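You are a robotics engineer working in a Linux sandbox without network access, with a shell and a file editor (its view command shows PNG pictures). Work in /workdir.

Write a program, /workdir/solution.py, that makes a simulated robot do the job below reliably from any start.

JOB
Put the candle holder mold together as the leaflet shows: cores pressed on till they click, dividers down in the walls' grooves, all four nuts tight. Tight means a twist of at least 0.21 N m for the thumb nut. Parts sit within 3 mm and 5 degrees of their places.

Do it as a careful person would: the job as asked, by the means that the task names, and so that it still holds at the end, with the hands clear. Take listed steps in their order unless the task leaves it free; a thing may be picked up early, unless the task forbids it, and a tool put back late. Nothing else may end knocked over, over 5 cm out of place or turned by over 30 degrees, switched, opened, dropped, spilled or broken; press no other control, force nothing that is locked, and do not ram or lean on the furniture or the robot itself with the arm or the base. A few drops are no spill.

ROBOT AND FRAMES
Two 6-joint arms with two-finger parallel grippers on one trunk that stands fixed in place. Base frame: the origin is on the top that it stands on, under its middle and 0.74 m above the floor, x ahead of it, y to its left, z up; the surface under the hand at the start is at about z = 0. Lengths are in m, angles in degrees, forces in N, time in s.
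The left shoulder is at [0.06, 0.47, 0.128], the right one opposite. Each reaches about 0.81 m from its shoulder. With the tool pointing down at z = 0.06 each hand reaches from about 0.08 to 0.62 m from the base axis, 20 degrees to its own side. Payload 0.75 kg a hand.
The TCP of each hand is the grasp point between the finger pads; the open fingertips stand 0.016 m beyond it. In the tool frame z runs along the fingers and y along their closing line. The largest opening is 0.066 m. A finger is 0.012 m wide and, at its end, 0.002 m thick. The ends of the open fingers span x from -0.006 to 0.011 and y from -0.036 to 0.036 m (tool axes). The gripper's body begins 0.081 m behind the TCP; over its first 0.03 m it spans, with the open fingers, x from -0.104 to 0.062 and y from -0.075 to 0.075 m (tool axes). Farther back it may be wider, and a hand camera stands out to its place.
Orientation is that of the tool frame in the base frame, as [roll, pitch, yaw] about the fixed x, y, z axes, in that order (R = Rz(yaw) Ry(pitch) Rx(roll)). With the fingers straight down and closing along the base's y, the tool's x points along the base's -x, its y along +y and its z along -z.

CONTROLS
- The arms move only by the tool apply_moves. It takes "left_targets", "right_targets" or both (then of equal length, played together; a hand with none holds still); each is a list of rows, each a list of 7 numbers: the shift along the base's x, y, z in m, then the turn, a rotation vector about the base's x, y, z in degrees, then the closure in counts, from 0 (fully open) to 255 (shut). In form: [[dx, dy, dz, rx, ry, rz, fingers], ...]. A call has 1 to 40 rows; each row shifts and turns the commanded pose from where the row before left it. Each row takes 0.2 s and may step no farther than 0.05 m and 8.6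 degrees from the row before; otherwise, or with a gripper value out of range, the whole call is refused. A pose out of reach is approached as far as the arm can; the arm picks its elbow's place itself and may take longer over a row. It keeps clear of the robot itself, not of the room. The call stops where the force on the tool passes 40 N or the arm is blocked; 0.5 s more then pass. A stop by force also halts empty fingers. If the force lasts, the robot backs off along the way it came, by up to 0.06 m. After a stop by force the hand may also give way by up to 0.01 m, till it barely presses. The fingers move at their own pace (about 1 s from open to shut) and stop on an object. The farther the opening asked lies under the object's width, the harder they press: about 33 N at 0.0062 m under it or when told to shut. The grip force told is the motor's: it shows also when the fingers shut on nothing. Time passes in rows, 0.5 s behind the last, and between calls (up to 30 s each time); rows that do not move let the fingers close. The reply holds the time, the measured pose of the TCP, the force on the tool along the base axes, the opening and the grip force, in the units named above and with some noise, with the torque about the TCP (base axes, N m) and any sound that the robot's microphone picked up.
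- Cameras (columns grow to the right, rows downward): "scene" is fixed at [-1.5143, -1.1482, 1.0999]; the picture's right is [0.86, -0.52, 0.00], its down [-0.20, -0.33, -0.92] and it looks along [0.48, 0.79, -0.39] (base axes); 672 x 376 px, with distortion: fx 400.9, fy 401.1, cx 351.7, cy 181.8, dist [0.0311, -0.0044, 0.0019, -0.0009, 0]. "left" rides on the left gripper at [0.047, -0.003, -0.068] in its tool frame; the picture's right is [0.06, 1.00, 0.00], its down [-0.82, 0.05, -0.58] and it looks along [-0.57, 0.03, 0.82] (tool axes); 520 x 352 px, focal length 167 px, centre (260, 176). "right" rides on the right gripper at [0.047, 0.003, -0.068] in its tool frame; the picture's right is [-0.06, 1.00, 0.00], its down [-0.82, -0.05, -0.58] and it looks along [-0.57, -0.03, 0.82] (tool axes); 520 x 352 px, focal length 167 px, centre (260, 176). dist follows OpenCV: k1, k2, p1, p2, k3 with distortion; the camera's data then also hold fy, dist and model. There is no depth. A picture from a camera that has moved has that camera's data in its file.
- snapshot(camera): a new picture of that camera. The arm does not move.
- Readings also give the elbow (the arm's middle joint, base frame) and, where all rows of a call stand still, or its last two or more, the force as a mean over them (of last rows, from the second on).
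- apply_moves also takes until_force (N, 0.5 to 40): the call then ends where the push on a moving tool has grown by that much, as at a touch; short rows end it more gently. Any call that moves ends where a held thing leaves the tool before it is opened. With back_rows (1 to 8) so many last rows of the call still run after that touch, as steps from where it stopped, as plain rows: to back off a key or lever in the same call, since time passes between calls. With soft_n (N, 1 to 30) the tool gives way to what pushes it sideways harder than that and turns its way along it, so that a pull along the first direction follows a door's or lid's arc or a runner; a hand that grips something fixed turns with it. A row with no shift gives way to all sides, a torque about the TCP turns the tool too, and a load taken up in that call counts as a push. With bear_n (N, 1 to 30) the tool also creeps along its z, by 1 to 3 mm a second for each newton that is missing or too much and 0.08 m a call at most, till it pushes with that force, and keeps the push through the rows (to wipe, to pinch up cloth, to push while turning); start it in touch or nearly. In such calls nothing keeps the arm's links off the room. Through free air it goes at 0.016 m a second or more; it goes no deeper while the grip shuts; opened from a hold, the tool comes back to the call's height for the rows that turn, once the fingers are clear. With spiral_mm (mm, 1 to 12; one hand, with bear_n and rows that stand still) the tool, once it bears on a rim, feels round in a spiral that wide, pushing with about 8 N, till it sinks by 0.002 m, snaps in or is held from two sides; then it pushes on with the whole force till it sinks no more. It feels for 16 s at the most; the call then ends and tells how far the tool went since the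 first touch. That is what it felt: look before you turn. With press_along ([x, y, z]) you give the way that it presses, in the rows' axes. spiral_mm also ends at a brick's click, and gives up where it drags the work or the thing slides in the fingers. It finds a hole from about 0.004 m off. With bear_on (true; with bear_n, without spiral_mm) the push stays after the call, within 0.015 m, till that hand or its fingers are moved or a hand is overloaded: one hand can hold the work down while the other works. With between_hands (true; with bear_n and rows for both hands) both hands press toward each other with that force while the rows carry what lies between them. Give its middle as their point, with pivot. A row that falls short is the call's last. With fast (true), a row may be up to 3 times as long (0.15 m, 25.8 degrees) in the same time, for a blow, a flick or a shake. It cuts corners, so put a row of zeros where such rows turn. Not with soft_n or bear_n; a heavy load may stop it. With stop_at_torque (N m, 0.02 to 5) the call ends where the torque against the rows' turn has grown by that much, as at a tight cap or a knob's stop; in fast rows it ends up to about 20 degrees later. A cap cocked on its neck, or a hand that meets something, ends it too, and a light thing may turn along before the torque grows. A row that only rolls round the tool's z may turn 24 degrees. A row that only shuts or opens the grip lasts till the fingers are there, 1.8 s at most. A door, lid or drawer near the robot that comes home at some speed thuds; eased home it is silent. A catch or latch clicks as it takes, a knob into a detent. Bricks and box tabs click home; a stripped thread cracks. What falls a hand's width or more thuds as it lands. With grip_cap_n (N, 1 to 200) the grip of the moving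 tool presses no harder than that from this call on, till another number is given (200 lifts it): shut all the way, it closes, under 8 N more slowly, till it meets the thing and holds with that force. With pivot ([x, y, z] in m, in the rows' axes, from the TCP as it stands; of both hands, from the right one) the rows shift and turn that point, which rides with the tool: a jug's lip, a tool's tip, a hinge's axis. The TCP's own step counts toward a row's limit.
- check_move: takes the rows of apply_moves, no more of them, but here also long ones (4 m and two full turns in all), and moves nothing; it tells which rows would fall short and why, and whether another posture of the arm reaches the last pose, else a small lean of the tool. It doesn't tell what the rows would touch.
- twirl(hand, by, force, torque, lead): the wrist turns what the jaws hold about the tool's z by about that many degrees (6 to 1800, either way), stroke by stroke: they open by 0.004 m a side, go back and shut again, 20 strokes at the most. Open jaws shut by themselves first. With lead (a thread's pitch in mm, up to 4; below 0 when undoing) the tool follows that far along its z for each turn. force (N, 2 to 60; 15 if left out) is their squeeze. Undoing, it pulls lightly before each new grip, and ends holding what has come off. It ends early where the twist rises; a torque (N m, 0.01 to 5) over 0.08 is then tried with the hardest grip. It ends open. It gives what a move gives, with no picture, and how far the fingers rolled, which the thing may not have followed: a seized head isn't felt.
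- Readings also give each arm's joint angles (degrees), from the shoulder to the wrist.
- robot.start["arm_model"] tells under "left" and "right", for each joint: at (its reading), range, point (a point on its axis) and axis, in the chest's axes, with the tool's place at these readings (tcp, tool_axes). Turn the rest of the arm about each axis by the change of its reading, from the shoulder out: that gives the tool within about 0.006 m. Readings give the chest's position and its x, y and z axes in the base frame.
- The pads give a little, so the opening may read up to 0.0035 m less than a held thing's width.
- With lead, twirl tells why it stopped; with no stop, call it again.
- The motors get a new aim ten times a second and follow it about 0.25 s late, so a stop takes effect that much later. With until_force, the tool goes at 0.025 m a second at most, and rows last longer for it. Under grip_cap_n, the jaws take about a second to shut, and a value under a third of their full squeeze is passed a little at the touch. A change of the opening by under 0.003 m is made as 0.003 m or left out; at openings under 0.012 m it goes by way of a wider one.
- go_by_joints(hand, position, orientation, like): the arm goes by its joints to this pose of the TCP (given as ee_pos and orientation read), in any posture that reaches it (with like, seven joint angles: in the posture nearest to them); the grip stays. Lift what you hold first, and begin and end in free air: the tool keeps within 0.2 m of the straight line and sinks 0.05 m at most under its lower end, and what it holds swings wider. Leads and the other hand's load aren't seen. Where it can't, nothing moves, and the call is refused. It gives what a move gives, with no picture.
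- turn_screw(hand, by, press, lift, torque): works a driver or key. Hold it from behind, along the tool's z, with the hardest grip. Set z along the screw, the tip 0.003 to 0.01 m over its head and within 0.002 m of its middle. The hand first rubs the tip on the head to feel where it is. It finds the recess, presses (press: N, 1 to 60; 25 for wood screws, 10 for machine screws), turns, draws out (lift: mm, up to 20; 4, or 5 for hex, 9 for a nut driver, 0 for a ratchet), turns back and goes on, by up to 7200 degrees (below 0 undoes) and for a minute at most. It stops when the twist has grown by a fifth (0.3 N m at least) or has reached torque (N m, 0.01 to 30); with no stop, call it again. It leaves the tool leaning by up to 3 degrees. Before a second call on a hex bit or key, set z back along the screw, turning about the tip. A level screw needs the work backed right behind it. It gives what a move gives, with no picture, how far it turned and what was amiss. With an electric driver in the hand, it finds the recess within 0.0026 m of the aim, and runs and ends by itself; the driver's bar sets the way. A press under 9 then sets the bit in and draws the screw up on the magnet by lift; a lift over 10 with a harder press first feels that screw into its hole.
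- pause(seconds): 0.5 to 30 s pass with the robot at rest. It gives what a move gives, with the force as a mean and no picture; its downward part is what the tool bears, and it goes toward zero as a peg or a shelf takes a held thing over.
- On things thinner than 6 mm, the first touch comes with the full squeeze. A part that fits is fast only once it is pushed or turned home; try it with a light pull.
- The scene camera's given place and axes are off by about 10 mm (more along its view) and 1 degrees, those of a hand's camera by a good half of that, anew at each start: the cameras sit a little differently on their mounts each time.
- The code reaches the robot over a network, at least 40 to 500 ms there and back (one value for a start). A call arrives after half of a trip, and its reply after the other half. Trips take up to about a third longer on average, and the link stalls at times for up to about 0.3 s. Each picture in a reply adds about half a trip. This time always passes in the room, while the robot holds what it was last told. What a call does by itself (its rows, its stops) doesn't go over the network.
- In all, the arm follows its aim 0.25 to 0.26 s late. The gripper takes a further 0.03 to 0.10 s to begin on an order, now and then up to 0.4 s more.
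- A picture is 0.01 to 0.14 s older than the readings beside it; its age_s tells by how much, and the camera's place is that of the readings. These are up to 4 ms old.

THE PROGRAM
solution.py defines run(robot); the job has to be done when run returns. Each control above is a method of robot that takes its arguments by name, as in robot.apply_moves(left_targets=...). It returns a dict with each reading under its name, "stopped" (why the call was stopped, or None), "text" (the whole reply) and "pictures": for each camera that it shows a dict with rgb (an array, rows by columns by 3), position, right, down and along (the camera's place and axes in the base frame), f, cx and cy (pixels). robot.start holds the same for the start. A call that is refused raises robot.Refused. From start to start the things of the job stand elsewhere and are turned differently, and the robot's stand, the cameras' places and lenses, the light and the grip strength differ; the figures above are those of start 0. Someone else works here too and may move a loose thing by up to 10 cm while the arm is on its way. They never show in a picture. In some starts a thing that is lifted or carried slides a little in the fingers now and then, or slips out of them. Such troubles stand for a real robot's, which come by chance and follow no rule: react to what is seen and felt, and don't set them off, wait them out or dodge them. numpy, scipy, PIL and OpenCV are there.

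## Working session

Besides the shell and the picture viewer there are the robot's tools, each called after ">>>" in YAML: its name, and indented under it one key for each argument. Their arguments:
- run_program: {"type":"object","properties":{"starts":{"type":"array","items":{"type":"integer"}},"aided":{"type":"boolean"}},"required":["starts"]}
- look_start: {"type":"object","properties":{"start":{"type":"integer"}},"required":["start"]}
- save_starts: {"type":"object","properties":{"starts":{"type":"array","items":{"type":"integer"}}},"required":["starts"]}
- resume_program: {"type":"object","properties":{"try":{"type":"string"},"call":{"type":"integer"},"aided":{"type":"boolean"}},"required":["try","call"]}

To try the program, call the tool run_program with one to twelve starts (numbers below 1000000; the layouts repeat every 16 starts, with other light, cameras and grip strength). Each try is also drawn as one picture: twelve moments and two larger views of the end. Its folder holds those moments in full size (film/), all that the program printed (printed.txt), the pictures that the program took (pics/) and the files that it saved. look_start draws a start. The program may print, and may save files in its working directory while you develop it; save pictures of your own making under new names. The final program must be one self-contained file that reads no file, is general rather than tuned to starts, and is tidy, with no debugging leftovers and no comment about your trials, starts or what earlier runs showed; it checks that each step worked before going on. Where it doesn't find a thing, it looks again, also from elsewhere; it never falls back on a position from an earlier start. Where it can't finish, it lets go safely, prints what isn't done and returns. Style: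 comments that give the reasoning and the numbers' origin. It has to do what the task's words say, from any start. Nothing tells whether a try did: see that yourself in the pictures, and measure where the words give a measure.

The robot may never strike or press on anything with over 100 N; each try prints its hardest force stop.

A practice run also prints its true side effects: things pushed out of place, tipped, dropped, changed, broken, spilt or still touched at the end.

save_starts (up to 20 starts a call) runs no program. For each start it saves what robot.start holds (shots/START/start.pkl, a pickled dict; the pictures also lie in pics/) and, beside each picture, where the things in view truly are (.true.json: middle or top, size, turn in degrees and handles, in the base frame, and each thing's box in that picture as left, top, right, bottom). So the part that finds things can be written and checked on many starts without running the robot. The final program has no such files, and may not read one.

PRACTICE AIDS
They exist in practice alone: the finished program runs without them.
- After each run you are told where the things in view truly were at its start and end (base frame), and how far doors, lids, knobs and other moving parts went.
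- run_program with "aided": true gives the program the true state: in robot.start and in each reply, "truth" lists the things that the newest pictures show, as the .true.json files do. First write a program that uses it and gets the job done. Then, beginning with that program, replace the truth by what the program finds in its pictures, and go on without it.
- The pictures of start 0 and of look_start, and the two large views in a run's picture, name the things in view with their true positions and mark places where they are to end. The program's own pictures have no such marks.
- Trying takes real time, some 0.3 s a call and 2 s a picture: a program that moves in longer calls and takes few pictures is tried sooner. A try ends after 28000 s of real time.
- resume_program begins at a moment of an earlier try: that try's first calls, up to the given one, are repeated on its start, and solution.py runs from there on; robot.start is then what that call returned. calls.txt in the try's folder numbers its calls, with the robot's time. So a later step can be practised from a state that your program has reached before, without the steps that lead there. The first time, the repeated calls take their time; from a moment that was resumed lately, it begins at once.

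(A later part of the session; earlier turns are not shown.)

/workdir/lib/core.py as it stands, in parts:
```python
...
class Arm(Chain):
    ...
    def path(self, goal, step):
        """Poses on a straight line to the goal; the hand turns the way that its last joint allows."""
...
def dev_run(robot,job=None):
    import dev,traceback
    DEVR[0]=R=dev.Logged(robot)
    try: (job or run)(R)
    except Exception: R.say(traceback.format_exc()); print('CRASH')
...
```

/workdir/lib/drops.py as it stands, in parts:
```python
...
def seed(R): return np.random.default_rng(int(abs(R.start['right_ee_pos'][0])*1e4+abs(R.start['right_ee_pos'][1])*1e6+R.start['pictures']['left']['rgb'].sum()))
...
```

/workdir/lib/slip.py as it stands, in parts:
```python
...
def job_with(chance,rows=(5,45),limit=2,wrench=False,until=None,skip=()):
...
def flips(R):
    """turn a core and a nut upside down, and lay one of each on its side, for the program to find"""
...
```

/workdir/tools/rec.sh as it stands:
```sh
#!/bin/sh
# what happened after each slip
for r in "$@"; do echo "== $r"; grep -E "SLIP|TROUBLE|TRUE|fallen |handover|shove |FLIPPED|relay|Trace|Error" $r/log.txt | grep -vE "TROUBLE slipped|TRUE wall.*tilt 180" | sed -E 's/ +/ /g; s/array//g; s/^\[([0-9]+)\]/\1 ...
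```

```bash
cd /workdir && sh tools/build.sh && cat > solution.py <<'EOF'
import sys, os; sys.path.insert(0,'/workdir/lib')
import core, slip, drops
def job(R):
    R.say(os.getcwd())
    if drops.seed(R).random()<.2: slip.flips(R)
    else: slip.job_with(dict(divider=.7,wall=.4,core=.3,nut=.3),rows=(5,22),limit=2)(R)
def run(robot): core.dev_run(robot,job)
EOF
cat src/a_geometry.py src/b_parts.py
```

```text
"""Assemble the candle holder mold: three cores, two walls, four dividers, four nuts.

The arms read their own pose several degrees wrong, so the program first calibrates
joint offsets and hand cameras against the plate and the parts.  Every grasp and every
fit is then aimed by fitting the parts' edges in a fresh picture, and is checked by
sight and by feel before the next one begins.  Lengths are in m, angles in radians.
"""
import contextlib
import copy
import itertools
import math
import random

import cv2
import numpy as np

DEG = math.pi / 180
UP = np.array([0.0, 0.0, 1.0])
TOOL_DOWN = np.diag([-1.0, 1.0, -1.0])


class Trouble(Exception):
    """A step went wrong; the caller looks again and tries anew."""


# --------------------------------------------------------------------------- poses

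def turn(vector):
    return cv2.Rodrigues(np.asarray(vector, float))[0]


def turn_vector(rotation):
    return cv2.Rodrigues(np.ascontiguousarray(rotation))[0].ravel()


def frame(rotation=np.eye(3), position=(0, 0, 0)):
    pose = np.eye(4)
    pose[:3, :3], pose[:3, 3] = rotation, position
    return pose


def upright(x, y, z=0.0, yaw=0.0):
    return frame(turn(yaw * UP), (x, y, z))


def raised(pose, height):
    return upright(0, 0, height) @ pose


def inverse(pose):
    return frame(pose[:3, :3].T, -pose[:3, :3].T @ pose[:3, 3])


def carry(pose, points):
    return np.asarray(points) @ pose[:3, :3].T + pose[:3, 3]


def nudge(pose, step):
    """The pose shifted by step[:3] and turned by step[3:], both in its own axes."""
    return pose @ frame(turn(step[3:]), step[:3])


def step_between(start, end):
    change = inverse(start) @ end
    return np.r_[change[:3, 3], turn_vector(change[:3, :3])]


def adjoint(pose):
    """Maps a small step in the pose's own axes to the same motion in its parent's."""
    rotation, matrix = pose[:3, :3], np.zeros((6, 6))
    matrix[:3, :3] = matrix[3:, 3:] = rotation
    matrix[:3, 3:] = np.cross(pose[:3, 3], rotation.T).T
    return matrix


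def spread(shift, lift, tilt, yaw):
    """Covariance of a pose from its standard deviations."""
    return np.diag(np.square([shift, shift, lift, tilt, tilt, yaw]))


def yaw_of(pose):
    return math.atan2(pose[1, 0], pose[0, 0])


def tilt_of(pose):
    return math.acos(min(1.0, abs(pose[2, 2])))


def wrap(angle):
    return (angle + math.pi) % (2 * math.pi) - math.pi


def gap(a, b):
    """Level distance between two poses."""
    return math.hypot(*(a[:2, 3] - b[:2, 3]))


def lattice(*spans):
    """Points at most 0.03 apart that fill a box."""
    axes = [np.linspace(low, high, math.ceil((high - low) / 0.03) + 1) for low, high in spans]
    return np.stack(np.meshgrid(*axes), -1).reshape(-1, 3)


# ---------------------------------------------------------------------- kinematics

# Link lengths and joint ranges as robot.start["arm_model"] gives them.
UPPER_ARM = np.array([0.0596, 0.0, 0.3])
FOREARM, HAND = 0.3, 0.1997
JOINT_LOW = np.array([-175, -104, 2, -175, -105, -175]) * DEG
JOINT_HIGH = np.array([175, 70, 178, 175, 126, 175]) * DEG


class Chain:
    """Kinematics of one arm; the two differ only in the sense of their z joints."""

    def __init__(self, side):
        self.sense = 1 if side == "right" else -1
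        self.shoulder = np.array([0.06, -0.47 * self.sense, 0.128])

    def forward(self, joints):
        """The tool's pose, and each joint's motion as a small step about the base."""
        roll, pitch = self.sense * UP, np.array([0.0, 1.0, 0.0])
        links = ((roll, 0 * UP), (pitch, UPPER_ARM), (pitch, FOREARM * UP),
                 (roll, 0 * UP), (pitch, 0 * UP), (roll, HAND * UP))
        point, rotation, points, axes = self.shoulder, np.eye(3), [], []
        for (axis, link), angle in zip(links, joints):
            points.append(point)
            axes.append(rotation @ axis)
            rotation = rotation @ turn(axis * angle)
            point = point + rotation @ link
        return frame(rotation, point), np.c_[np.cross(points, axes), axes].T

    def wrist(self, pose):
        return pose[:3, 3] - HAND * pose[:3, 2] - self.shoulder

    def joints_for(self, pose):
        """Elbow-up joint angles for a tool pose (the stretched arm if it is too far)."""
        wrist = self.wrist(pose)
        azimuth, out = math.atan2(wrist[1], wrist[0]), math.hypot(wrist[0], wrist[1])
        upper, crook = math.hypot(*UPPER_ARM), math.atan2(UPPER_ARM[0], UPPER_ARM[2])
        cosine = (wrist @ wrist - upper ** 2 - FOREARM ** 2) / (2 * upper * FOREARM)
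        bend = math.acos(max(-1.0, min(1.0, cosine)))
        lift = math.atan2(out, wrist[2]) - math.atan2(FOREARM * math.sin(bend),
                                                      upper + FOREARM * math.cos(bend))
        rest = (turn(azimuth * UP) @ turn([0, lift + bend, 0])).T @ pose[:3, :3]
        return np.array([self.sense * azimuth, lift - crook, bend + crook,
                         self.sense * math.atan2(rest[1, 2], rest[0, 2]),
                         math.acos(max(-1.0, min(1.0, rest[2, 2]))),
                         self.sense * math.atan2(rest[2, 1], -rest[2, 0])])


# --------------------------------------------------------------------------- parts

# Sizes measured from hand camera pictures.  A part's frame lies in the middle of its
# underside with x along its length; a wall's grooves face its +y.
SIZE = {"plate": (0.290, 0.124, 0.0155), "core": (0.040, 0.040, 0.018),
        "wall": (0.280, 0.022, 0.040), "divider": (0.071, 0.006, 0.040),
        "nut": (0.028, 0.028, 0.014)}
COUNT = {"plate": 1, "core": 3, "wall": 2, "divider": 4, "nut": 4}
ROUND = ("core", "nut")
PLATE_TOP = 0.0165   # its rim, which SIZE gives, is chamfered
PIN_X, PIN_RADIUS, PIN_TOP = (-0.069, 0.0, 0.069), 0.0028, 0.0248
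STUD_X, STUD_Y, STUD_RADIUS, STUD_TOP = 0.124, 0.0425, 0.004, 0.075
GROOVE_X, GROOVE_WIDTH, GROOVE_DEPTH = (-0.1035, -0.0345, 0.0345, 0.1035), 0.0075, 0.005
WALL_HOLE, NUT_HOLE = 0.0044, 0.004   # radii
CORE_CHAMFER = 0.002
RACK_FLOOR = 0.006
WALL_TOP = PLATE_TOP + SIZE["wall"][2]
# The parts' places on the plate, in the leaflet's order.  The walls' grooves face inward.
SEATS = {"core": [upright(x, 0, PLATE_TOP) for x in PIN_X],
         "wall": [upright(0, -STUD_Y, PLATE_TOP), upright(0, STUD_Y, PLATE_TOP, math.pi)],
         "divider": [upright(x, 0, PLATE_TOP, math.pi / 2) for x in GROOVE_X],
         "nut": [upright(i * STUD_X, j * STUD_Y, WALL_TOP) for i in (-1, 1) for j in (-1, 1)]}

# Colour weights whose sum falls from a part to whatever lies around it, scaled so that
# a fall of 1 per pixel is the faintest that still counts as an edge.  A fourth number of 1
# marks a crease between two faces, of which the hand's shadow can make either the darker.
CONTRAST = {"plate": np.array([-1, -1, -1, 0]) / 30, "pin": np.array([1, 1, 1, 0]) / 24,
            "finger": np.array([-1, -1, -1, 0]) / 18, "core": np.array([1, -2, 1, 0]) / 16,
            "nut": np.array([1, 0, -1, 0]) / 10, "wall": np.array([0, 0.3, 0.7, 0]) / 8,
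            "divider": np.array([-1, 0, 1, 0]) / 12, "nut foot": np.array([0.3, 0, -1, 0]) / 8,
            "nut hole": np.array([1, 0.5, -1, 0]) / 12, "crease": np.array([1, 1, 1, 18]) / 18,
            "blue crease": np.array([-1, 0, 1, 9]) / 9}


def line(start, end, outward, count, contrast):
    """Samples of a straight edge: rows of point, tangent, outward way, colour weights."""
    start, along = np.array(start, float), np.subtract(end, start)
    points = start + (np.arange(count)[:, None] + 0.5) / count * along
    rest = np.r_[along / np.linalg.norm(along), outward, CONTRAST[contrast]]
    return np.c_[points, np.tile(rest, (count, 1))]


def ring(centre, radius, count, contrast, hole=False):
    angles = np.arange(count) * 2 * math.pi / count
    radial = np.c_[np.cos(angles), np.sin(angles), np.zeros(count)]
    return np.c_[centre + radius * radial, np.cross(UP, radial), -radial if hole else radial,
                 np.tile(CONTRAST[contrast], (count, 1))]


def moved(pose, edges):
    ways = [edges[:, i:i + 3] @ pose[:3, :3].T for i in (3, 6)]
    return np.column_stack([carry(pose, edges[:, :3]), *ways, edges[:, 9:]])


def facing(edges, eye):
    """Which edges border a side face that is turned toward the eye."""
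    return np.sum((eye - edges[:, :3]) * edges[:, 6:9], axis=1) > 0


def box_rim(size, z, counts, contrast):
    x, y = size[0] / 2, size[1] / 2
    return np.concatenate(
        [line((-x, s * y, z), (x, s * y, z), (0, s, 0), counts[0], contrast) for s in (-1, 1)]
        + [line((s * x, -y, z), (s * x, y, z), (s, 0, 0), counts[1], contrast) for s in (-1, 1)])


def outline(top, foot, eye):
    """A prism's outline: the top rim on the far side, the foot rim on the near side."""
    return np.r_[top[~facing(top, eye)], foot[facing(foot, eye)]]


def plate_edges(eye):
    rims = [box_rim(SIZE["plate"], z, (48, 20), "plate") for z in (SIZE["plate"][2], 0)]
    pins = [ring((x, 0, PIN_TOP), PIN_RADIUS, 8, "pin") for x in PIN_X]
    return np.concatenate([outline(*rims, eye)] + pins)


def core_edges(eye):
    radius, height = SIZE["core"][0] / 2, SIZE["core"][2]
    top = ring((0, 0, height), radius - CORE_CHAMFER, 48, "core")
    shoulder = ring((0, 0, height - CORE_CHAMFER), radius, 48, "core")
    near = facing(shoulder, eye)
    chamfer_seen = np.sum((eye - top[:, :3]) * (top[:, 6:9] + UP), axis=1) > 0
    shoulder[near, 9:] = CONTRAST["crease"]
    foot = ring((0, 0, 0), radius, 24, "core")
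    return np.r_[top[~chamfer_seen], shoulder[chamfer_seen], foot[facing(foot, eye)]]


def nut_edges(eye):
    radius, height = SIZE["nut"][0] / 2, SIZE["nut"][2]
    top, foot = ring((0, 0, height), radius, 32, "nut"), ring((0, 0, 0), radius, 16, "nut foot")
    top[facing(top, eye), 9:] = CONTRAST["crease"]
    hole = ring((0, 0, height), NUT_HOLE, 16, "nut hole", hole=True)
    return np.r_[top, foot[facing(foot, eye)], hole]


def wall_edges(_eye):
    """The top face only: it is the brightest thing around, and shows holes and grooves."""
    side, height, half = SIZE["wall"][1] / 2, SIZE["wall"][2], GROOVE_WIDTH / 2
    rim = box_rim(SIZE["wall"], height, (56, 5), "wall")
    cut = (rim[:, 1] > side - 1e-6) & (np.abs(rim[:, :1] - GROOVE_X).min(axis=1) < half + 0.001)
    edges = [rim[~cut]]
    edges += [ring((s * STUD_X, 0, height), WALL_HOLE, 12, "wall", hole=True) for s in (-1, 1)]
    floor = side - GROOVE_DEPTH
    for x in GROOVE_X:
        edges.append(line((x - half / 2, floor, height), (x + half / 2, floor, height),
                          (0, 1, 0), 2, "wall"))
        edges += [line((x + s * half, floor + 0.001, height), (x + s * half, side - 0.0005, height),
                       (-s, 0, 0), 3, "wall") for s in (-1, 1)]
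    return np.concatenate(edges)


def divider_edges(eye, foot=False):
    """The outline, by default without the lower half, which the rack or the walls hide.

    An end face is seen at a glancing angle, and looks grey rather than blue."""
    x, y, height = SIZE["divider"][0] / 2, SIZE["divider"][1] / 2, SIZE["divider"][2]
    rim = box_rim(SIZE["divider"], height, (20, 8), "divider")
    rim[facing(rim, eye), 9:] = CONTRAST["blue crease"]
    edges = [rim]
    for sx in (-1, 1):
        end_seen = sx * eye[0] > x
        for sy in (-1, 1):
            if end_seen != (sy * eye[1] > y):
                edges.append(line((sx * x, sy * y, height), (sx * x, sy * y, 0 if foot else height / 2),
                                  *(((0, sy, 0), 4, "crease") if end_seen else ((sx, 0, 0), 6, "divider"))))
        if foot and sx * eye[0] > x + 0.004:
            edges.append(line((sx * x, 0.0006 - y, 0), (sx * x, y - 0.0006, 0), (sx, 0, 0), 6, "crease"))
    return np.concatenate(edges)


def wheel_edges(kind, eye):
    """The outline of a round part on its side: arcs of both rims, and the tangents between them."""
    radius, half = SIZE[kind][0] / 2, np.array([0, SIZE[kind][2] / 2, 0])
    toward = math.atan2(eye[2] - radius, eye[0])
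    aside = math.acos(radius / max(math.hypot(eye[2] - radius, eye[0]), radius))
    edges = []
    for s in (-1, 1):
        rim = ring((0, 0, 0), radius, 32, kind)
        rim = moved(frame(turn([90 * DEG, 0, 0]), radius * UP + s * half), rim)
        rim = rim[facing(rim, eye) != (s * eye[1] > half[1])]
        rim[:, 7] = s
        outward = np.array([math.cos(toward + s * aside), 0, math.sin(toward + s * aside)])
        point = radius * (UP + outward)
        edges += [rim, line(point - half, point + half, outward, 6, kind)]
    return np.concatenate(edges)


EDGES = {"plate": plate_edges, "core": core_edges, "nut": nut_edges, "wall": wall_edges,
         "divider": divider_edges}


class Part:
    """A part on the table.  The plate has the fitted parts as riders, each with its seat.

    After a fall it may be `lying` on its side; its frame then has y toward its former top.
    A round one may also be `flipped`, that is upside down."""

    def __init__(self, kind, pose, lying=False):
        self.kind, self.pose, self.lying, self.flipped = kind, pose, lying, False
        self.size = np.array(SIZE[kind])[[0, 2, 1] if lying else [0, 1, 2]]
        self.round = kind in ROUND and not lying   # as seen from above
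        self.floor = pose[2, 3]   # the height of what it stands on; None if it lies as it fell
        self.seat, self.riders, self.tight = np.eye(4), [], False

    @property
    def upturned(self):
        return self.lying or self.flipped

    def put(self, pose):
        self.pose = pose
        for rider in self.riders:
            rider.pose = pose @ rider.seat

    def spins(self):
        """The turns about the vertical after which it is the same as before."""
        count = 18 if self.round else 2 if self.kind == "divider" and not self.lying else 1
        return np.arange(count) * 2 * math.pi / count

    def level_pose(self):
        return upright(*self.pose[:2, 3], self.floor, yaw_of(self.pose))

    def edges(self, eye):
        if self.lying and self.kind in ROUND:
            return wheel_edges(self.kind, eye)
        if self.lying and self.kind == "wall":
            return box_rim(self.size, self.size[2], (56, 9), "wall")
        if self.lying:
            return outline(*(box_rim(self.size, z, (20, 12), "divider") for z in (self.size[2], 0)), eye)
        if self.kind == "divider" and self.pose[2, 3] > 2 * PLATE_TOP:
            return divider_edges(eye, foot=True)
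        return EDGES[self.kind](eye)

    def middle(self):
        return carry(self.pose, self.size * UP / 2)

    def points(self):
        x, y, z = self.size
        return lattice((-x / 2, x / 2), (-y / 2, y / 2), (0, z))

    def solids(self):
        """What the part fills: the pose of the middle, the half sizes, and whether it is round."""
        solids = [(self.pose @ upright(0, 0, self.size[2] / 2), self.size / 2, self.round)]
        if self.kind == "plate":
            half = np.array([STUD_RADIUS, STUD_RADIUS, STUD_TOP / 2])
            solids += [(self.pose @ upright(i * STUD_X, j * STUD_Y, STUD_TOP / 2), half, True)
                       for i in (-1, 1) for j in (-1, 1)]
        return solids


def solids_of(parts, *but):
    return [solid for part in parts if part not in but for solid in part.solids()]


# The fingers in the tool frame, measured from the hand cameras' own pictures.
FULL_OPENING, TIP_Z, TIP_X = 0.066, 0.016, (-0.00114, 0.00843)


def finger_edges(opening):
    edges = []
    for s in (-1, 1):
        inner, outer = np.array([TIP_X[0], s * opening / 2, TIP_Z]), np.array(
            [TIP_X[1], s * (opening / 2 + 0.00235), TIP_Z])
        up_inner, up_outer = np.array([-0.366, s * 0.103, -1]), np.array([0.204, s * 0.429, -1])
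        edges += [line(inner + 0.003 * up_inner, inner + 0.05 * up_inner, (0, -s, 0), 24, "finger"),
                  line(outer + 0.003 * up_outer, outer + 0.028 * up_outer, (0, s, 0), 14, "finger"),
                  line(inner + [0.002, 0, 0], inner + [0.007, 0, 0], (0, -s, 0), 5, "finger")]
    return np.concatenate(edges)


def finger_outline(opening, s):
    """A polygon that covers one finger as the hand's camera sees it."""
    corners = np.array([(-0.0232, 0.006, -0.044), (-0.0012, 0, 0.016), (0.0084, 0, 0.016),
                        (0.0084, 0.0024, 0.016), (0.0175, 0.0196, -0.024), (0.0175, 0.2, -0.024),
                        (-0.02, 0.2, -0.07), (-0.03, 0.008, -0.07)])
    return (corners + [0, opening / 2, 0]) * [1, s, 1]
```

>>> run_program:
  starts: [76,77,78,79,80,81,82,83]
  aided: true

```text
start 76: the program ran to its end; ended at 1476 s after 650 calls; force stops 0; side effects: none; picture: runs/028_start76/film.png
truly, at the start (base frame, m): mold base plate middle [0.28, 0.026, 0.038], turned -90.0 degrees; grooved mold wall middle [0.267, 0.247, 0.02], turned 168.0 degrees; grooved mold wall middle [0.345, 0.398, 0.02], turned -175.0 degrees; mold divider middle [0.221, -0.205, 0.026], turned -90.0 degrees; mold divider middle [0.257, -0.205, 0.026], turned -90.0 degrees; mold divider middle [0.293, -0.205, 0.026], turned -90.0 degrees; mold divider middle [0.329, -0.205, 0.026], turned -90.0 degrees; round mold core middle [0.387, 0.156, 0.009], turned -87.0 degrees; round mold core middle [0.406, -0.129, 0.009], turned -30.0 degrees; round mold core middle [0.391, -0.053, 0.009], turned 69.0 degrees; thumb nut middle [0.165, 0.017, 0.007], turned 116.0 degrees; thumb nut middle [0.406, -0.202, 0.007], turned -109.0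 degrees; thumb nut middle [0.178, -0.327, 0.007], turned -112.0 degrees; thumb nut middle [0.299, -0.314, 0.007], turned 23.0 degrees; leaflet middle [0.566, 0.079, 0.133], turned -92.0 degrees; large mixing cup middle [0.57, -0.44, 0.054], turned 131.0 degrees
truly, at the end (base frame, m): mold base plate middle [0.28, 0.026, 0.038], turned -90.0 degrees; grooved mold wall middle [0.238, 0.026, 0.037], turned -90.0 degrees; grooved mold wall middle [0.322, 0.026, 0.037], turned 90.0 degrees; mold divider middle [0.221, -0.205, 0.026], turned -90.0 degrees; mold divider middle [0.257, -0.205, 0.026], turned -90.0 degrees; mold divider middle [0.293, -0.205, 0.026], turned -90.0 degrees; mold divider middle [0.329, -0.205, 0.026], turned -90.0 degrees; round mold core middle [0.28, 0.095, 0.026], turned -103.0 degrees; round mold core middle [0.28, -0.043, 0.026], turned -47.0 degrees; round mold core middle [0.28, 0.026, 0.026], turned -23.0 degrees; thumb nut middle [0.237, 0.15, 0.071], turned 49.0 degrees; thumb nut middle [0.322, 0.15, 0.071], turned -107.0 degrees; thumb nut middle [0.323, -0.098, 0.071], turned -66.0 degrees; thumb nut middle [0.238, -0.098, 0.071], turned 74.0 degrees; poured mosaic piece middle [0.21, 0.504, 0.008], turned -120.0 degrees; poured mosaic piece middle [0.316, 0.506, 0.008], turned -75.0 degrees
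The mold is together, and all four nuts are tight.

start 77: the program ran to its end; ended at 1703 s after 756 calls; force stops 0; side effects: none; picture: runs/028_start77/film.png
truly, at the start (base frame, m): mold base plate middle [0.229, -0.04, 0.038], turned -136.0 degrees; grooved mold wall middle [0.283, 0.155, 0.02], turned 0.0 degrees; grooved mold wall middle [0.291, 0.277, 0.02], turned -170.0 degrees; mold divider middle [0.271, -0.255, 0.026], turned -90.0 degrees; mold divider middle [0.307, -0.255, 0.026], turned -90.0 degrees; mold divider middle [0.343, -0.255, 0.026], turned -90.0 degrees; mold divider middle [0.379, -0.255, 0.026], turned -90.0 degrees; round mold core middle [0.418, 0.364, 0.009], turned 5.0 degrees; round mold core middle [0.487, -0.129, 0.009], turned -101.0 degrees; round mold core middle [0.47, 0.022, 0.009], turned -107.0 degrees; thumb nut middle [0.495, -0.232, 0.007], turned 122.0 degrees; thumb nut middle [0.427, -0.267, 0.007], turned -125.0 degrees; thumb nut middle [0.251, -0.395, 0.007], turned -71.0 degrees; thumb nut middle [0.506, -0.297, 0.007], turned 148.0 degrees; poured mosaic piece middle [0.366, 0.456, 0.008], turned -75.0 degrees; poured mosaic piece middle [0.463, 0.456, 0.008], turned -140.0 degrees
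truly, at the end (base frame, m): 
The mold is together, and all four nuts are tight.

start 78: the program ran to its end; ended at 1535 s after 728 calls; force stops 0; side effects: none; picture: runs/028_start78/film.png
truly, at the start (base frame, m): mold base plate middle [0.247, 0.062, 0.038], turned -22.0 degrees; grooved mold wall middle [0.357, 0.208, 0.02], turned -178.0 degrees; grooved mold wall middle [0.478, 0.332, 0.02], turned -12.0 degrees; mold divider middle [0.271, -0.255, 0.026], turned -90.0 degrees; mold divider middle [0.307, -0.255, 0.026], turned -90.0 degrees; mold divider middle [0.343, -0.255, 0.026], turned -90.0 degrees; mold divider middle [0.379, -0.255, 0.026], turned -90.0 degrees; round mold core middle [0.307, -0.152, 0.009], turned 72.0 degrees; round mold core middle [0.454, -0.034, 0.009], turned 52.0 degrees; round mold core middle [0.375, -0.133, 0.009], turned -174.0 degrees; thumb nut middle [0.493, -0.31, 0.007], turned 152.0 degrees; thumb nut middle [0.368, -0.356, 0.007], turned -26.0 degrees; thumb nut middle [0.158, -0.199, 0.007], turned 105.0 degrees; thumb nut middle [0.231, -0.119, 0.007], turned -169.0 degrees; poured mosaic piece middle [0.366, 0.456, 0.008], turned -75.0 degrees; poured mosaic piece middle [0.463, 0.456, 0.008], turned -140.0 degrees
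truly, at the end (base frame, m): mold base plate middle [0.246, 0.06, 0.038], turned -22.0 degrees; grooved mold wall middle [0.262, 0.101, 0.037], turned 158.0 degrees; grooved mold wall middle [0.23, 0.021, 0.037], turned -22.0 degrees; mold divider middle [0.341, 0.022, 0.037], turned -112.0 degrees; mold divider middle [0.213, 0.073, 0.037], turned -112.0 degrees; mold divider middle [0.15, 0.1, 0.037], turned -112.0 degrees; mold divider middle [0.278, 0.047, 0.037], turned 68.0 degrees; round mold core middle [0.246, 0.06, 0.026], turned -69.0 degrees; round mold core middle [0.182, 0.086, 0.026], turned 94.0 degrees; round mold core middle [0.31, 0.035, 0.026], turned 131.0 degrees; thumb nut middle [0.377, 0.054, 0.071], turned -167.0 degrees; thumb nut middle [0.346, -0.025, 0.071], turned 113.0 degrees; thumb nut middle [0.147, 0.146, 0.071], turned -11.0 degrees; thumb nut middle [0.115, 0.067, 0.071], turned 163.0 degrees; poured mosaic piece middle [0.26, 0.454, 0.008], turned -120.0 degrees; poured mosaic piece middle [0.366, 0.456, 0.008], turned -75.0 degrees
The mold is together, and all four nuts are tight.

start 79: the program ran to its end; ended at 2264 s after 989 calls; force stops 0; side effects: none; picture: runs/028_start79/film.png
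truly, at the start (base frame, m): mold base plate middle [0.34, 0.03, 0.038], turned -90.0 degrees; grooved mold wall middle [0.276, 0.254, 0.02], turned 165.0 degrees; grooved mold wall middle [0.514, 0.36, 0.02], turned -7.0 degrees; mold divider middle [0.271, -0.205, 0.026], turned -90.0 degrees; mold divider middle [0.307, -0.205, 0.026], turned -90.0 degrees; mold divider middle [0.343, -0.205, 0.026], turned -90.0 degrees; mold divider middle [0.379, -0.205, 0.026], turned -90.0 degrees; round mold core middle [0.467, -0.05, 0.009], turned 86.0 degrees; round mold core middle [0.454, 0.138, 0.009], turned -52.0 degrees; round mold core middle [0.22, 0.068, 0.009], turned -146.0 degrees; thumb nut middle [0.102, -0.126, 0.007], turned 128.0 degrees; thumb nut middle [0.55, -0.258, 0.007], turned 38.0 degrees; thumb nut middle [0.305, -0.374, 0.007], turned 97.0 degrees; thumb nut middle [0.208, -0.102, 0.007], turned -100.0 degrees; leaflet middle [0.615, 0.082, 0.133], turned -90.0 degrees; large mixing cup middle [0.62, -0.44, 0.054], turned 131.0 degrees
truly, at the end (base frame, m): mold base plate middle [0.34, 0.03, 0.038], turned -90.0 degrees; grooved mold wall middle [0.383, 0.03, 0.037], turned 90.0 degrees; grooved mold wall middle [0.297, 0.031, 0.037], turned -90.0 degrees; mold divider middle [0.339, -0.074, 0.037], turned 0.0 degrees; mold divider middle [0.34, -0.005, 0.037], turned 180.0 degrees; mold divider middle [0.339, 0.064, 0.037], turned 0.0 degrees; mold divider middle [0.34, 0.134, 0.037], turned 0.0 degrees; round mold core middle [0.34, 0.03, 0.026], turned 38.0 degrees; round mold core middle [0.339, -0.039, 0.026], turned 10.0 degrees; round mold core middle [0.34, 0.099, 0.026], turned -140.0 degrees; thumb nut middle [0.382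, -0.094, 0.071], turned 138.0 degrees; thumb nut middle [0.382, 0.154, 0.071], turned -52.0 degrees; thumb nut middle [0.297, -0.094, 0.071], turned 165.0 degrees; thumb nut middle [0.297, 0.154, 0.071], turned 52.0 degrees; poured mosaic piece middle [0.26, 0.504, 0.008], turned -120.0 degrees; poured mosaic piece middle [0.26, 0.605, 0.008], turned -20.0 degrees
The mold is together, and all four nuts are tight.

start 80: the program ran to its end; ended at 1398 s after 528 calls; force stops 0; side effects: none; picture: runs/028_start80/film.png
truly, at the start (base frame, m): mold base plate middle [0.207, -0.013, 0.038], turned 108.0 degrees; grooved mold wall middle [0.295, 0.182, 0.02], turned -177.0 degrees; grooved mold wall middle [0.304, 0.31, 0.02], turned -5.0 degrees; mold divider middle [0.271, -0.255, 0.026], turned -90.0 degrees; mold divider middle [0.307, -0.255, 0.026], turned -90.0 degrees; mold divider middle [0.343, -0.255, 0.026], turned -90.0 degrees; mold divider middle [0.379, -0.255, 0.026], turned -90.0 degrees; round mold core middle [0.41, -0.001, 0.009], turned -30.0 degrees; round mold core middle [0.44, -0.092, 0.009], turned -66.0 degrees; round mold core middle [0.451, -0.343, 0.009], turned 169.0 degrees; thumb nut middle [0.55, -0.283, 0.007], turned 177.0 degrees; thumb nut middle [0.487, -0.197, 0.007], turned 72.0 degrees; thumb nut middle [0.363, -0.325, 0.007], turned 110.0 degrees; poured mosaic piece middle [0.366, 0.456, 0.008], turned -75.0 degrees; poured mosaic piece middle [0.463, 0.456, 0.008], turned -140.0 degrees; poured mosaic piece middle [0.367, 0.557, 0.008], turned -50.0 degrees
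truly, at the end (base frame, m): mold base plate middle [0.207, -0.013, 0.038], turned 108.0 degrees; grooved mold wall middle [0.295, 0.182, 0.02], turned -177.0 degrees; grooved mold wall middle [0.304, 0.31, 0.02], turned -5.0 degrees; mold divider middle [0.271, -0.255, 0.026], turned -90.0 degrees; mold divider middle [0.307, -0.255, 0.026], turned -90.0 degrees; mold divider middle [0.343, -0.255, 0.026], turned -90.0 degrees; mold divider middle [0.379, -0.255, 0.026], turned -90.0 degrees; round mold core middle [0.186, 0.053, 0.026], turned 13.0 degrees; round mold core middle [0.228, -0.079, 0.026], turned -31.0 degrees; round mold core middle [0.207, -0.013, 0.026], turned -143.0 degrees; thumb nut middle [0.55, -0.283, 0.007], turned 177.0 degrees; thumb nut middle [0.487, -0.197, 0.007], turned 72.0 degrees; thumb nut middle [0.363, -0.325, 0.007], turned 110.0 degrees; poured mosaic piece middle [0.26, 0.454, 0.008], turned -120.0 degrees; poured mosaic piece middle [0.366, 0.456, 0.008], turned -75.0 degrees; poured mosaic piece middle [0.26, 0.555, 0.008], turned -20.0 degrees
Not done: 2 wall(s) not fitted, 4 divider(s) not fitted, 4 nut(s) not fitted.  Last trouble: no wall is in sight that a hand could bring to its place.

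start 81: the program ran to its end; ended at 1392 s after 685 calls; force stops 0; side effects: none; picture: runs/028_start81/film.png
truly, at the start (base frame, m): mold base plate middle [0.287, -0.069, 0.038], turned -87.0 degrees; grooved mold wall middle [0.205, 0.147, 0.02], turned -180.0 degrees; grooved mold wall middle [0.387, 0.281, 0.02], turned 174.0 degrees; mold divider middle [0.221, -0.305, 0.026], turned -90.0 degrees; mold divider middle [0.257, -0.305, 0.026], turned -90.0 degrees; mold divider middle [0.293, -0.305, 0.026], turned -90.0 degrees; mold divider middle [0.329, -0.305, 0.026], turned -90.0 degrees; round mold core middle [0.397, 0.072, 0.009], turned 11.0 degrees; round mold core middle [0.41, -0.193, 0.009], turned 99.0 degrees; round mold core middle [0.131, -0.225, 0.009], turned -131.0 degrees; thumb nut middle [0.498, -0.378, 0.007], turned -177.0 degrees; thumb nut middle [0.39, -0.479, 0.007], turned 174.0 degrees; thumb nut middle [0.331, -0.398, 0.007], turned -61.0 degrees; poured mosaic piece middle [0.412, 0.508, 0.008], turned -55.0 degrees; poured mosaic piece middle [0.413, 0.406, 0.008], turned -140.0 degrees; poured mosaic piece middle [0.317, 0.507, 0.008], turned -50.0 degrees
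truly, at the end (base frame, m): 
The mold is together, and all four nuts are tight.

start 82: the program ran to its end; ended at 1200 s after 576 calls; force stops 0; side effects: none; picture: runs/028_start82/film.png
truly, at the start (base frame, m): mold base plate middle [0.189, 0.044, 0.038], turned 80.0 degrees; grooved mold wall middle [0.339, 0.265, 0.02], turned 178.0 degrees; grooved mold wall middle [0.435, 0.343, 0.02], turned -1.0 degrees; mold divider middle [0.221, -0.205, 0.026], turned -90.0 degrees; mold divider middle [0.257, -0.205, 0.026], turned -90.0 degrees; mold divider middle [0.293, -0.205, 0.026], turned -90.0 degrees; mold divider middle [0.329, -0.205, 0.026], turned -90.0 degrees; round mold core middle [0.429, 0.422, 0.009], turned -136.0 degrees; round mold core middle [0.354, -0.067, 0.009], turned 105.0 degrees; round mold core middle [0.343, 0.205, 0.009], turned 74.0 degrees; thumb nut middle [0.42, 0.024, 0.007], turned 124.0 degrees; thumb nut middle [0.2, -0.283, 0.007], turned 71.0 degrees; thumb nut middle [0.444, -0.367, 0.007], turned 90.0 degrees; thumb nut middle [0.14, -0.188, 0.007], turned 177.0 degrees; leaflet middle [0.576, -0.004, 0.133], turned -90.0 degrees; large mixing cup middle [0.57, -0.44, 0.054], turned 131.0 degrees
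truly, at the end (base frame, m): mold base plate middle [0.189, 0.043, 0.038], turned 79.0 degrees; grooved mold wall middle [0.231, 0.035, 0.037], turned 79.0 degrees; grooved mold wall middle [0.147, 0.05, 0.037], turned -101.0 degrees; mold divider middle [0.17, -0.059, 0.037], turned 169.0 degrees; mold divider middle [0.196, 0.076, 0.037], turned -11.0 degrees; mold divider middle [0.209, 0.143, 0.037], turned -10.0 degrees; mold divider middle [0.183, 0.009, 0.037], turned 169.0 degrees; round mold core middle [0.202, 0.111, 0.026], turned -77.0 degrees; round mold core middle [0.176, -0.025, 0.026], turned 137.0 degrees; round mold core middle [0.189, 0.043, 0.026], turned 35.0 degrees; thumb nut middle [0.17, 0.173, 0.071], turned -138.0 degrees; thumb nut middle [0.125, -0.071, 0.071], turned 104.0 degrees; thumb nut middle [0.208, -0.087, 0.071], turned 176.0 degrees; poured mosaic piece middle [0.316, 0.506, 0.008], turned -75.0 degrees; poured mosaic piece middle [0.413, 0.506, 0.008], turned -140.0 degrees; poured mosaic piece middle [0.412, 0.608, 0.008], turned -55.0 degrees
The mold is together, and all four nuts are tight.

start 83: the program ran to its end; ended at 1961 s after 842 calls; force stops 0; side effects: none; picture: runs/028_start83/film.png
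truly, at the start (base frame, m): mold base plate middle [0.257, -0.045, 0.038], turned 99.0 degrees; grooved mold wall middle [0.323, 0.15, 0.02], turned 177.0 degrees; grooved mold wall middle [0.233, 0.314, 0.02], turned -149.0 degrees; mold divider middle [0.271, -0.255, 0.026], turned -90.0 degrees; mold divider middle [0.307, -0.255, 0.026], turned -90.0 degrees; mold divider middle [0.343, -0.255, 0.026], turned -90.0 degrees; mold divider middle [0.379, -0.255, 0.026], turned -90.0 degrees; round mold core middle [0.418, -0.04, 0.009], turned 60.0 degrees; round mold core middle [0.441, -0.269, 0.009], turned 36.0 degrees; round mold core middle [0.404, -0.116, 0.009], turned 13.0 degrees; thumb nut middle [0.517, -0.316, 0.007], turned 111.0 degrees; thumb nut middle [0.261, -0.458, 0.007], turned -155.0 degrees; thumb nut middle [0.445, -0.346, 0.007], turned 42.0 degrees; thumb nut middle [0.227, -0.329, 0.007], turned 136.0 degrees; poured mosaic piece middle [0.366, 0.456, 0.008], turned -75.0 degrees; poured mosaic piece middle [0.463, 0.456, 0.008], turned -140.0 degrees
truly, at the end (base frame, m): mold base plate middle [0.261, -0.045, 0.038], turned 101.0 degrees; grooved mold wall middle [0.302, -0.036, 0.037], turned 101.0 degrees; grooved mold wall middle [0.218, -0.053, 0.037], turned -79.0 degrees; mold divider middle [0.242, 0.057, 0.037], turned 11.0 degrees; mold divider middle [0.266, -0.079, 0.037], turned -169.0 degrees; mold divider middle [0.253, -0.011, 0.037], turned 11.0 degrees; mold divider middle [0.28, -0.147, 0.037], turned -169.0 degrees; round mold core middle [0.247, 0.023, 0.026], turned 131.0 degrees; round mold core middle [0.274, -0.113, 0.026], turned 142.0 degrees; round mold core middle [0.261, -0.045, 0.026], turned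 22.0 degrees; thumb nut middle [0.279, 0.085, 0.071], turned -134.0 degrees; thumb nut middle [0.243, -0.175, 0.071], turned -63.0 degrees; thumb nut middle [0.195, 0.068, 0.071], turned -95.0 degrees; thumb nut middle [0.326, -0.159, 0.071], turned -170.0 degrees; poured mosaic piece middle [0.26, 0.454, 0.008], turned -120.0 degrees; poured mosaic piece middle [0.366, 0.456, 0.008], turned -75.0 degrees
The mold is together, and all four nuts are tight.
```

```bash
cd /workdir && W=900 sh tools/rec.sh runs/028_start*
```

```text
== runs/028_start76

111 SLIP core turned 2 [157. -68. -0.] | 138 TRUE core [0.158, -0.069, 0.009] tilt 180 yaw 168.0 | 141 FLIPPED core True | 147 HO | 158 HO | 
233 SLIP core turned 1 [153. -66. -0.] | 270 fallen core (True, ([153.5 , -65.59, 19.56]), 5, -91) | 270 TRUE core [0.154, -0.066, 0.02] tilt 90 yaw -90.0 | 277 HO | 300 FLIPPED core True | 306 HO | 317 HO | 
495 SLIP nut turned 2 [153. -71. -0.] | 522 TRUE nut [0.154, -0.071, 0.007] tilt 180 yaw -79.0 | 
567 SLIP nut turned 1 [156. 2. -0.] | 604 fallen nut (True, ([155.87, 1.38, 14.41]), 3, -89) | 604 TRUE nut [0.157, 0.001, 0.014] tilt 90 yaw 90.0 | 610 HO | 
== runs/028_start77

79 SLIP core 6 of 30 [ 486. -129. 85.] | 
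144 SLIP core 6 of 32 [472. 20. 85.] | 
244 SLIP wall 19 of 49 [285. 179. 95.] | 286 fallen wall (True, ([270.47, 184.9 , 10.37]), 0, 66) | 286 TRUE wall [0.269, 0.185, 0.011] tilt 90 yaw -114.0 | 293 HO | 
346 SLIP divider 20 of 24 [ 156. -109. 99.] | 388 fallen divider (True, ([ 76.93, -189.83, 4.07]), 3, 150) | 388 TRUE divider [0.076, -0.191, 0.003] tilt 90 yaw -30.0 | 394 HO | 
450 SLIP divider 20 of 26 [ 170. -126. 100.] | 492 fallen divider (True, ([ 121.05, -167.04, 13.44]), 17, 67) | 492 TRUE divider [0.303, 0.033, 0.037] tilt 180 yaw -46.0 | 492 TRUE divider [0.121, -0.168, 0.014] tilt 96 yaw -113.0 | 498 HO | 622 T: the right arm stopped: stopped in row 11 (right hand): the held thing left the tool; the | 650 TRUE divider [0.303, 0.033, 0.037] tilt 180 yaw -46.0 | 
699 SLIP nut 6 of 40 [ 506. -296. 74.] | 731 TRUE divider [0.303, 0.033, 0.037] tilt 180 yaw -46.0 | 
== runs/028_start78

57 SLIP core 20 of 36 [306. -34. 98.] | 96 fallen core (True, ([304.13, -39.07, 20.47]), 43, 151) | 96 TRUE core [0.308, -0.039, 0.02] tilt 46 yaw 128.0 | 96 plan shove core ('right', ([265.06, -22.31, 38.57]), ([363. , -75.74, 38.57])) | 
186 SLIP core 8 of 86 [450. -37. 95.] | 
311 SLIP divider 10 of 30 [ 370. -219. 98.] | 352 fallen divider (True, ([ 333.29, -190.98, 3.29]), 0, 30) | 352 TRUE divider [0.338, -0.19, 0.003] tilt 90 yaw -150.0 | 358 HO | 
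418 SLIP divider 5 of 22 [192. -72. 74.] | 
544 SLIP nut 16 of 30 [277. -79. 98.] | 
617 SLIP nut 16 of 34 [ 234. -111. 97.] | 
676 SLIP nut 14 of 37 [ 462. -226. 98.] | 
== runs/028_start79

83 SLIP core 19 of 23 [337. 30. 96.] | 122 fallen core (True, ([310.79, 26.35, 37.58]), 3, 99) | 122 TRUE core [0.312, 0.026, 0.037] tilt 90 yaw -81.0 | 129 HO | 
176 SLIP core 16 of 85 [354. -89. 96.] | 218 fallen core (False, ([353.99, -89.04, 26.11]), 1, -3) | 218 TRUE core [0.356, -0.089, 0.026] tilt 0 yaw 86.0 | 
247 SLIP wall 8 of 64 [510. 360. 93.] | 288 fallen wall (True, ([519.42, 410.92, 10.9 ]), 0, -5) | 288 TRUE wall [0.521, 0.411, 0.011] tilt 90 yaw -5.0 | 288 TRUE core [0.34, 0.03, 0.026] tilt 0 yaw 38.0 | 294 HO | 305 T: the wall is not where it was | 351 fallen wall (True, ([115.89, 179.1 , 10.21]), 1, -45) | 351 TRUE wall [0.118, 0.179, 0.011] tilt 90 yaw -45.0 | 351 TRUE core [0.34, 0.03, 0.026] tilt 0 yaw 38.0 | 357 HO | 382 T: the wall is not where it was | 409 TRUE core [0.34, 0.03, 0.026] tilt 0 yaw 38.0 | 
468 SLIP divider 12 of 28 [ 287. -170. 99.] | 509 fallen divider (False, ([ 289.65, -183.71, 38.33]), 3, 86) | 509 TRUE divider [0.291, -0.183, 0.038] tilt 0 yaw -94.0 | 509 TRUE core [0.34, 0.03, 0.026] tilt 0 yaw 38.0 | 509 plan divider right relay 9.6 from [ 290.85 -183.65] to [ 225. -315.] lean 0 room 0.009 | 
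558 SLIP divider 5 of 28 [ 376. -206. 73.] | 599 fallen divider (True, ([ 416.92, -197.54, 6.69]), 5, -89) | 599 TRUE divider [0.419, -0.197, 0.003] tilt 90 yaw -89.0 | 599 TRUE core [0.34, 0.03, 0.026] tilt 0 yaw 38.0 | 621 plan divider right relay 6.0 from [ 340.88 -204.86] to [155. -0.] lean 0 room 0.009 | 694 T: the divider does not go into its place | 736 fallen divider (True, ([ 417.17, -197.53, 5.18]), 3, -89) | 736 TRUE divider [0.419, -0.197, 0.003] tilt 90 yaw -89.0 | 736 TRUE core [0.34, 0.03, 0.026] tilt 0 yaw 38.0 | 759 plan shove divider ('right', ([ 416.39, -141.99, 19.68]), ([ 418.03, -258.55, 19.68])) | 802 fallen divider (True, ([ 417.42, -303.72, 5.68]), 3, -89) | 802 TRUE divider [0.42, -0.303, 0.003] tilt 90 yaw -89.0 | 802 TRUE core [0.34, 0.03, 0.026] tilt 0 yaw 38.0 | 808 HO | 
901 SLIP nut 7 of 36 [ 205. -100. 86.] | 933 TRUE core [0.34, 0.03, 0.026] tilt 0 yaw 38.0 | 952 plan nut right relay 4.8 from [ 547.82 -258.03] to [155. -35.] lean -18 room 0.009 | 
== runs/028_start80
100 T: no core is in sight that a hand could bring to its place | 137 fallen core (False, ([412.03, -3.27, 9.21]), 2, -2) | 148 fallen wall (True, ([ -4.12, 214.22, 23.07]), 36, 91) | 148 TRUE wall [0.295, 0.182, 0.02] tilt 0 yaw -177.0 | 148 TRUE wall [0.304, 0.31, 0.02] tilt 0 yaw -5.0 | 148 TRUE core [0.41, -0.001, 0.009] tilt 0 yaw -30.0 | 151 T: the core is not where it was | 189 fallen wall None | 201 TRUE wall [0.295, 0.182, 0.02] tilt 0 yaw -177.0 | 201 TRUE wall [0.304, 0.31, 0.02] tilt 0 yaw -5.0 | 233 T: no wall is in sight that a hand could bring to its place | 270 fallen wall None | 282 TRUE wall [0.295, 0.182, 0.02] tilt 0 yaw -177.0 | 282 TRUE wall [0.304, 0.31, 0.02] tilt 0 yaw -5.0 | 282 T: no wall is in sight that a hand could bring to its place | 319 fallen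 wall None | 331 TRUE wall [0.295, 0.182, 0.02] tilt 0 yaw -177.0 | 331 TRUE wall [0.304, 0.31, 0.02] tilt 0 yaw -
== runs/028_start81

149 SLIP wall 19 of 59 [229. 103. 97.] | 181 plan wall left relay 4.8 from [208.61 111.9 ] to [155. 35.] lean 10 room 0.009 | 
227 SLIP divider 20 of 27 [ 277. -194. 97.] | 268 fallen divider (True, ([ 285.24, -203.27, 20.87]), 3, -96) | 268 TRUE divider [0.288, -0.205, 0.02] tilt 90 yaw 84.0 | 268 plan divider right relay 9.8 from [ 285.1 -203.28] to [ 120. -140.] lean -10 room 0.009 | 291 HO | 
397 SLIP divider 14 of 27 [ 268. -217. 97.] | 438 fallen divider (True, ([ 320.62, -238.36, 3.67]), 1, 178) | 438 TRUE divider [0.28, 0.035, 0.037] tilt 180 yaw 3.0 | 438 TRUE divider [0.323, -0.24, 0.003] tilt 90 yaw 178.0 | 438 TRUE divider [0.295, -0.308, 0.026] tilt 8 yaw -90.0 | 460 plan shove divider ('right', ([ 377.85, -233.96, 18.17]), ([ 181.86, -249.03, 18.17])) | 503 fallen divider (True, ([ 137.14, -255.58, 3.44]), 3, -175) | 503 TRUE divider [0.28, 0.035, 0.037] tilt 180 yaw 3.0 | 503 TRUE divider [0.14, -0.257, 0.003] tilt 90 yaw -176.0 | 510 HO | 
632 SLIP nut 7 of 97 [ 495. -376. 89.] | 664 TRUE divider [0.28, 0.034, 0.037] tilt 180 yaw 3.0 | 
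== runs/028_start82
53 T: the core is not where it was | 
108 SLIP core 11 of 27 [324. 174. 98.] | 
210 SLIP wall 14 of 30 [311. 190. 96.] | 
273 SLIP divider 12 of 29 [ 291. -171. 97.] | 314 fallen divider (True, ([ 377.04, -127.18, 3.87]), 1, 14) | 314 TRUE divider [0.372, -0.123, 0.003] tilt 90 yaw 14.0 | 321 HO | 389 plan divider right relay 6.4 from [ 260.74 -208.38] to [295. -0.] lean 0 room 0.009 | 
397 SLIP divider 6 of 31 [ 262. -208. 90.] | 428 TRUE divider [0.259, -0.204, 0.026] tilt 10 yaw -90.0 | 428 plan divider right relay 7.7 from [ 266.5 -207.61] to [295. -0.] lean 0 room 0.009 | 464 plan divider right relay 5.0 from [ 296.65 -208.13] to [295. -0.] lean 0 room 0.009 | 
== runs/028_start83

127 SLIP wall 5 of 36 [236. 317. 63.] | 
190 SLIP wall 8 of 27 [324. 152. 91.] | 
259 SLIP divider 10 of 26 [ 274. -237. 96.] | 300 fallen divider (True, ([ 253.06, -210.98, 13.73]), 33, 11) | 300 TRUE divider [0.25, -0.213, 0.013] tilt 122 yaw -170.0 | 
360 SLIP divider 15 of 29 [ 304. -147. 97.] | 401 fallen divider (True, ([ 223.9 , -236.85, 15.87]), 21, -147) | 412 fallen divider (True, ([ 244.64, -216.17, 16.38]), 20, 12) | 412 TRUE divider [0.241, -0.217, 0.016] tilt 94 yaw -169.0 | 412 TRUE divider [0.221, -0.238, 0.015] tilt 90 yaw 33.0 | 420 HO | 444 plan divider right relay 14.6 from [ 245.66 -216.23] to [ 155. -210.] lean 32 room 0.009 | 448 T: the divider is not where it was | 485 fallen divider (True, ([ 243.94, -211.95, 13.49]), 32, 10) | 517 plan shove divider ('right', ([ 190.93, -231.41, 34.43]), ([ 409.24, -193.58, 34.43])) | 558 fallen divider (True, ([ 330.4 , -198.86, 11.25]), 19, 10) | 558 TRUE divider [0.327, -0.201, 0.01] tilt 111 yaw -171.0 | 558 TRUE divider [0.25, -0.012, 0.037] tilt 180 yaw 9.0 | 558 plan shove divider ('right', ([ 275.64, -208.04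, 25.75]), ([ 415.27, -184.64, 25.75])) | 599 fallen divider (Tr
773 SLIP nut 8 of 44 [ 449. -342. 97.] | 804 TRUE divider [0.253, -0.011, 0.037] tilt 180 yaw 11.0 | 
```

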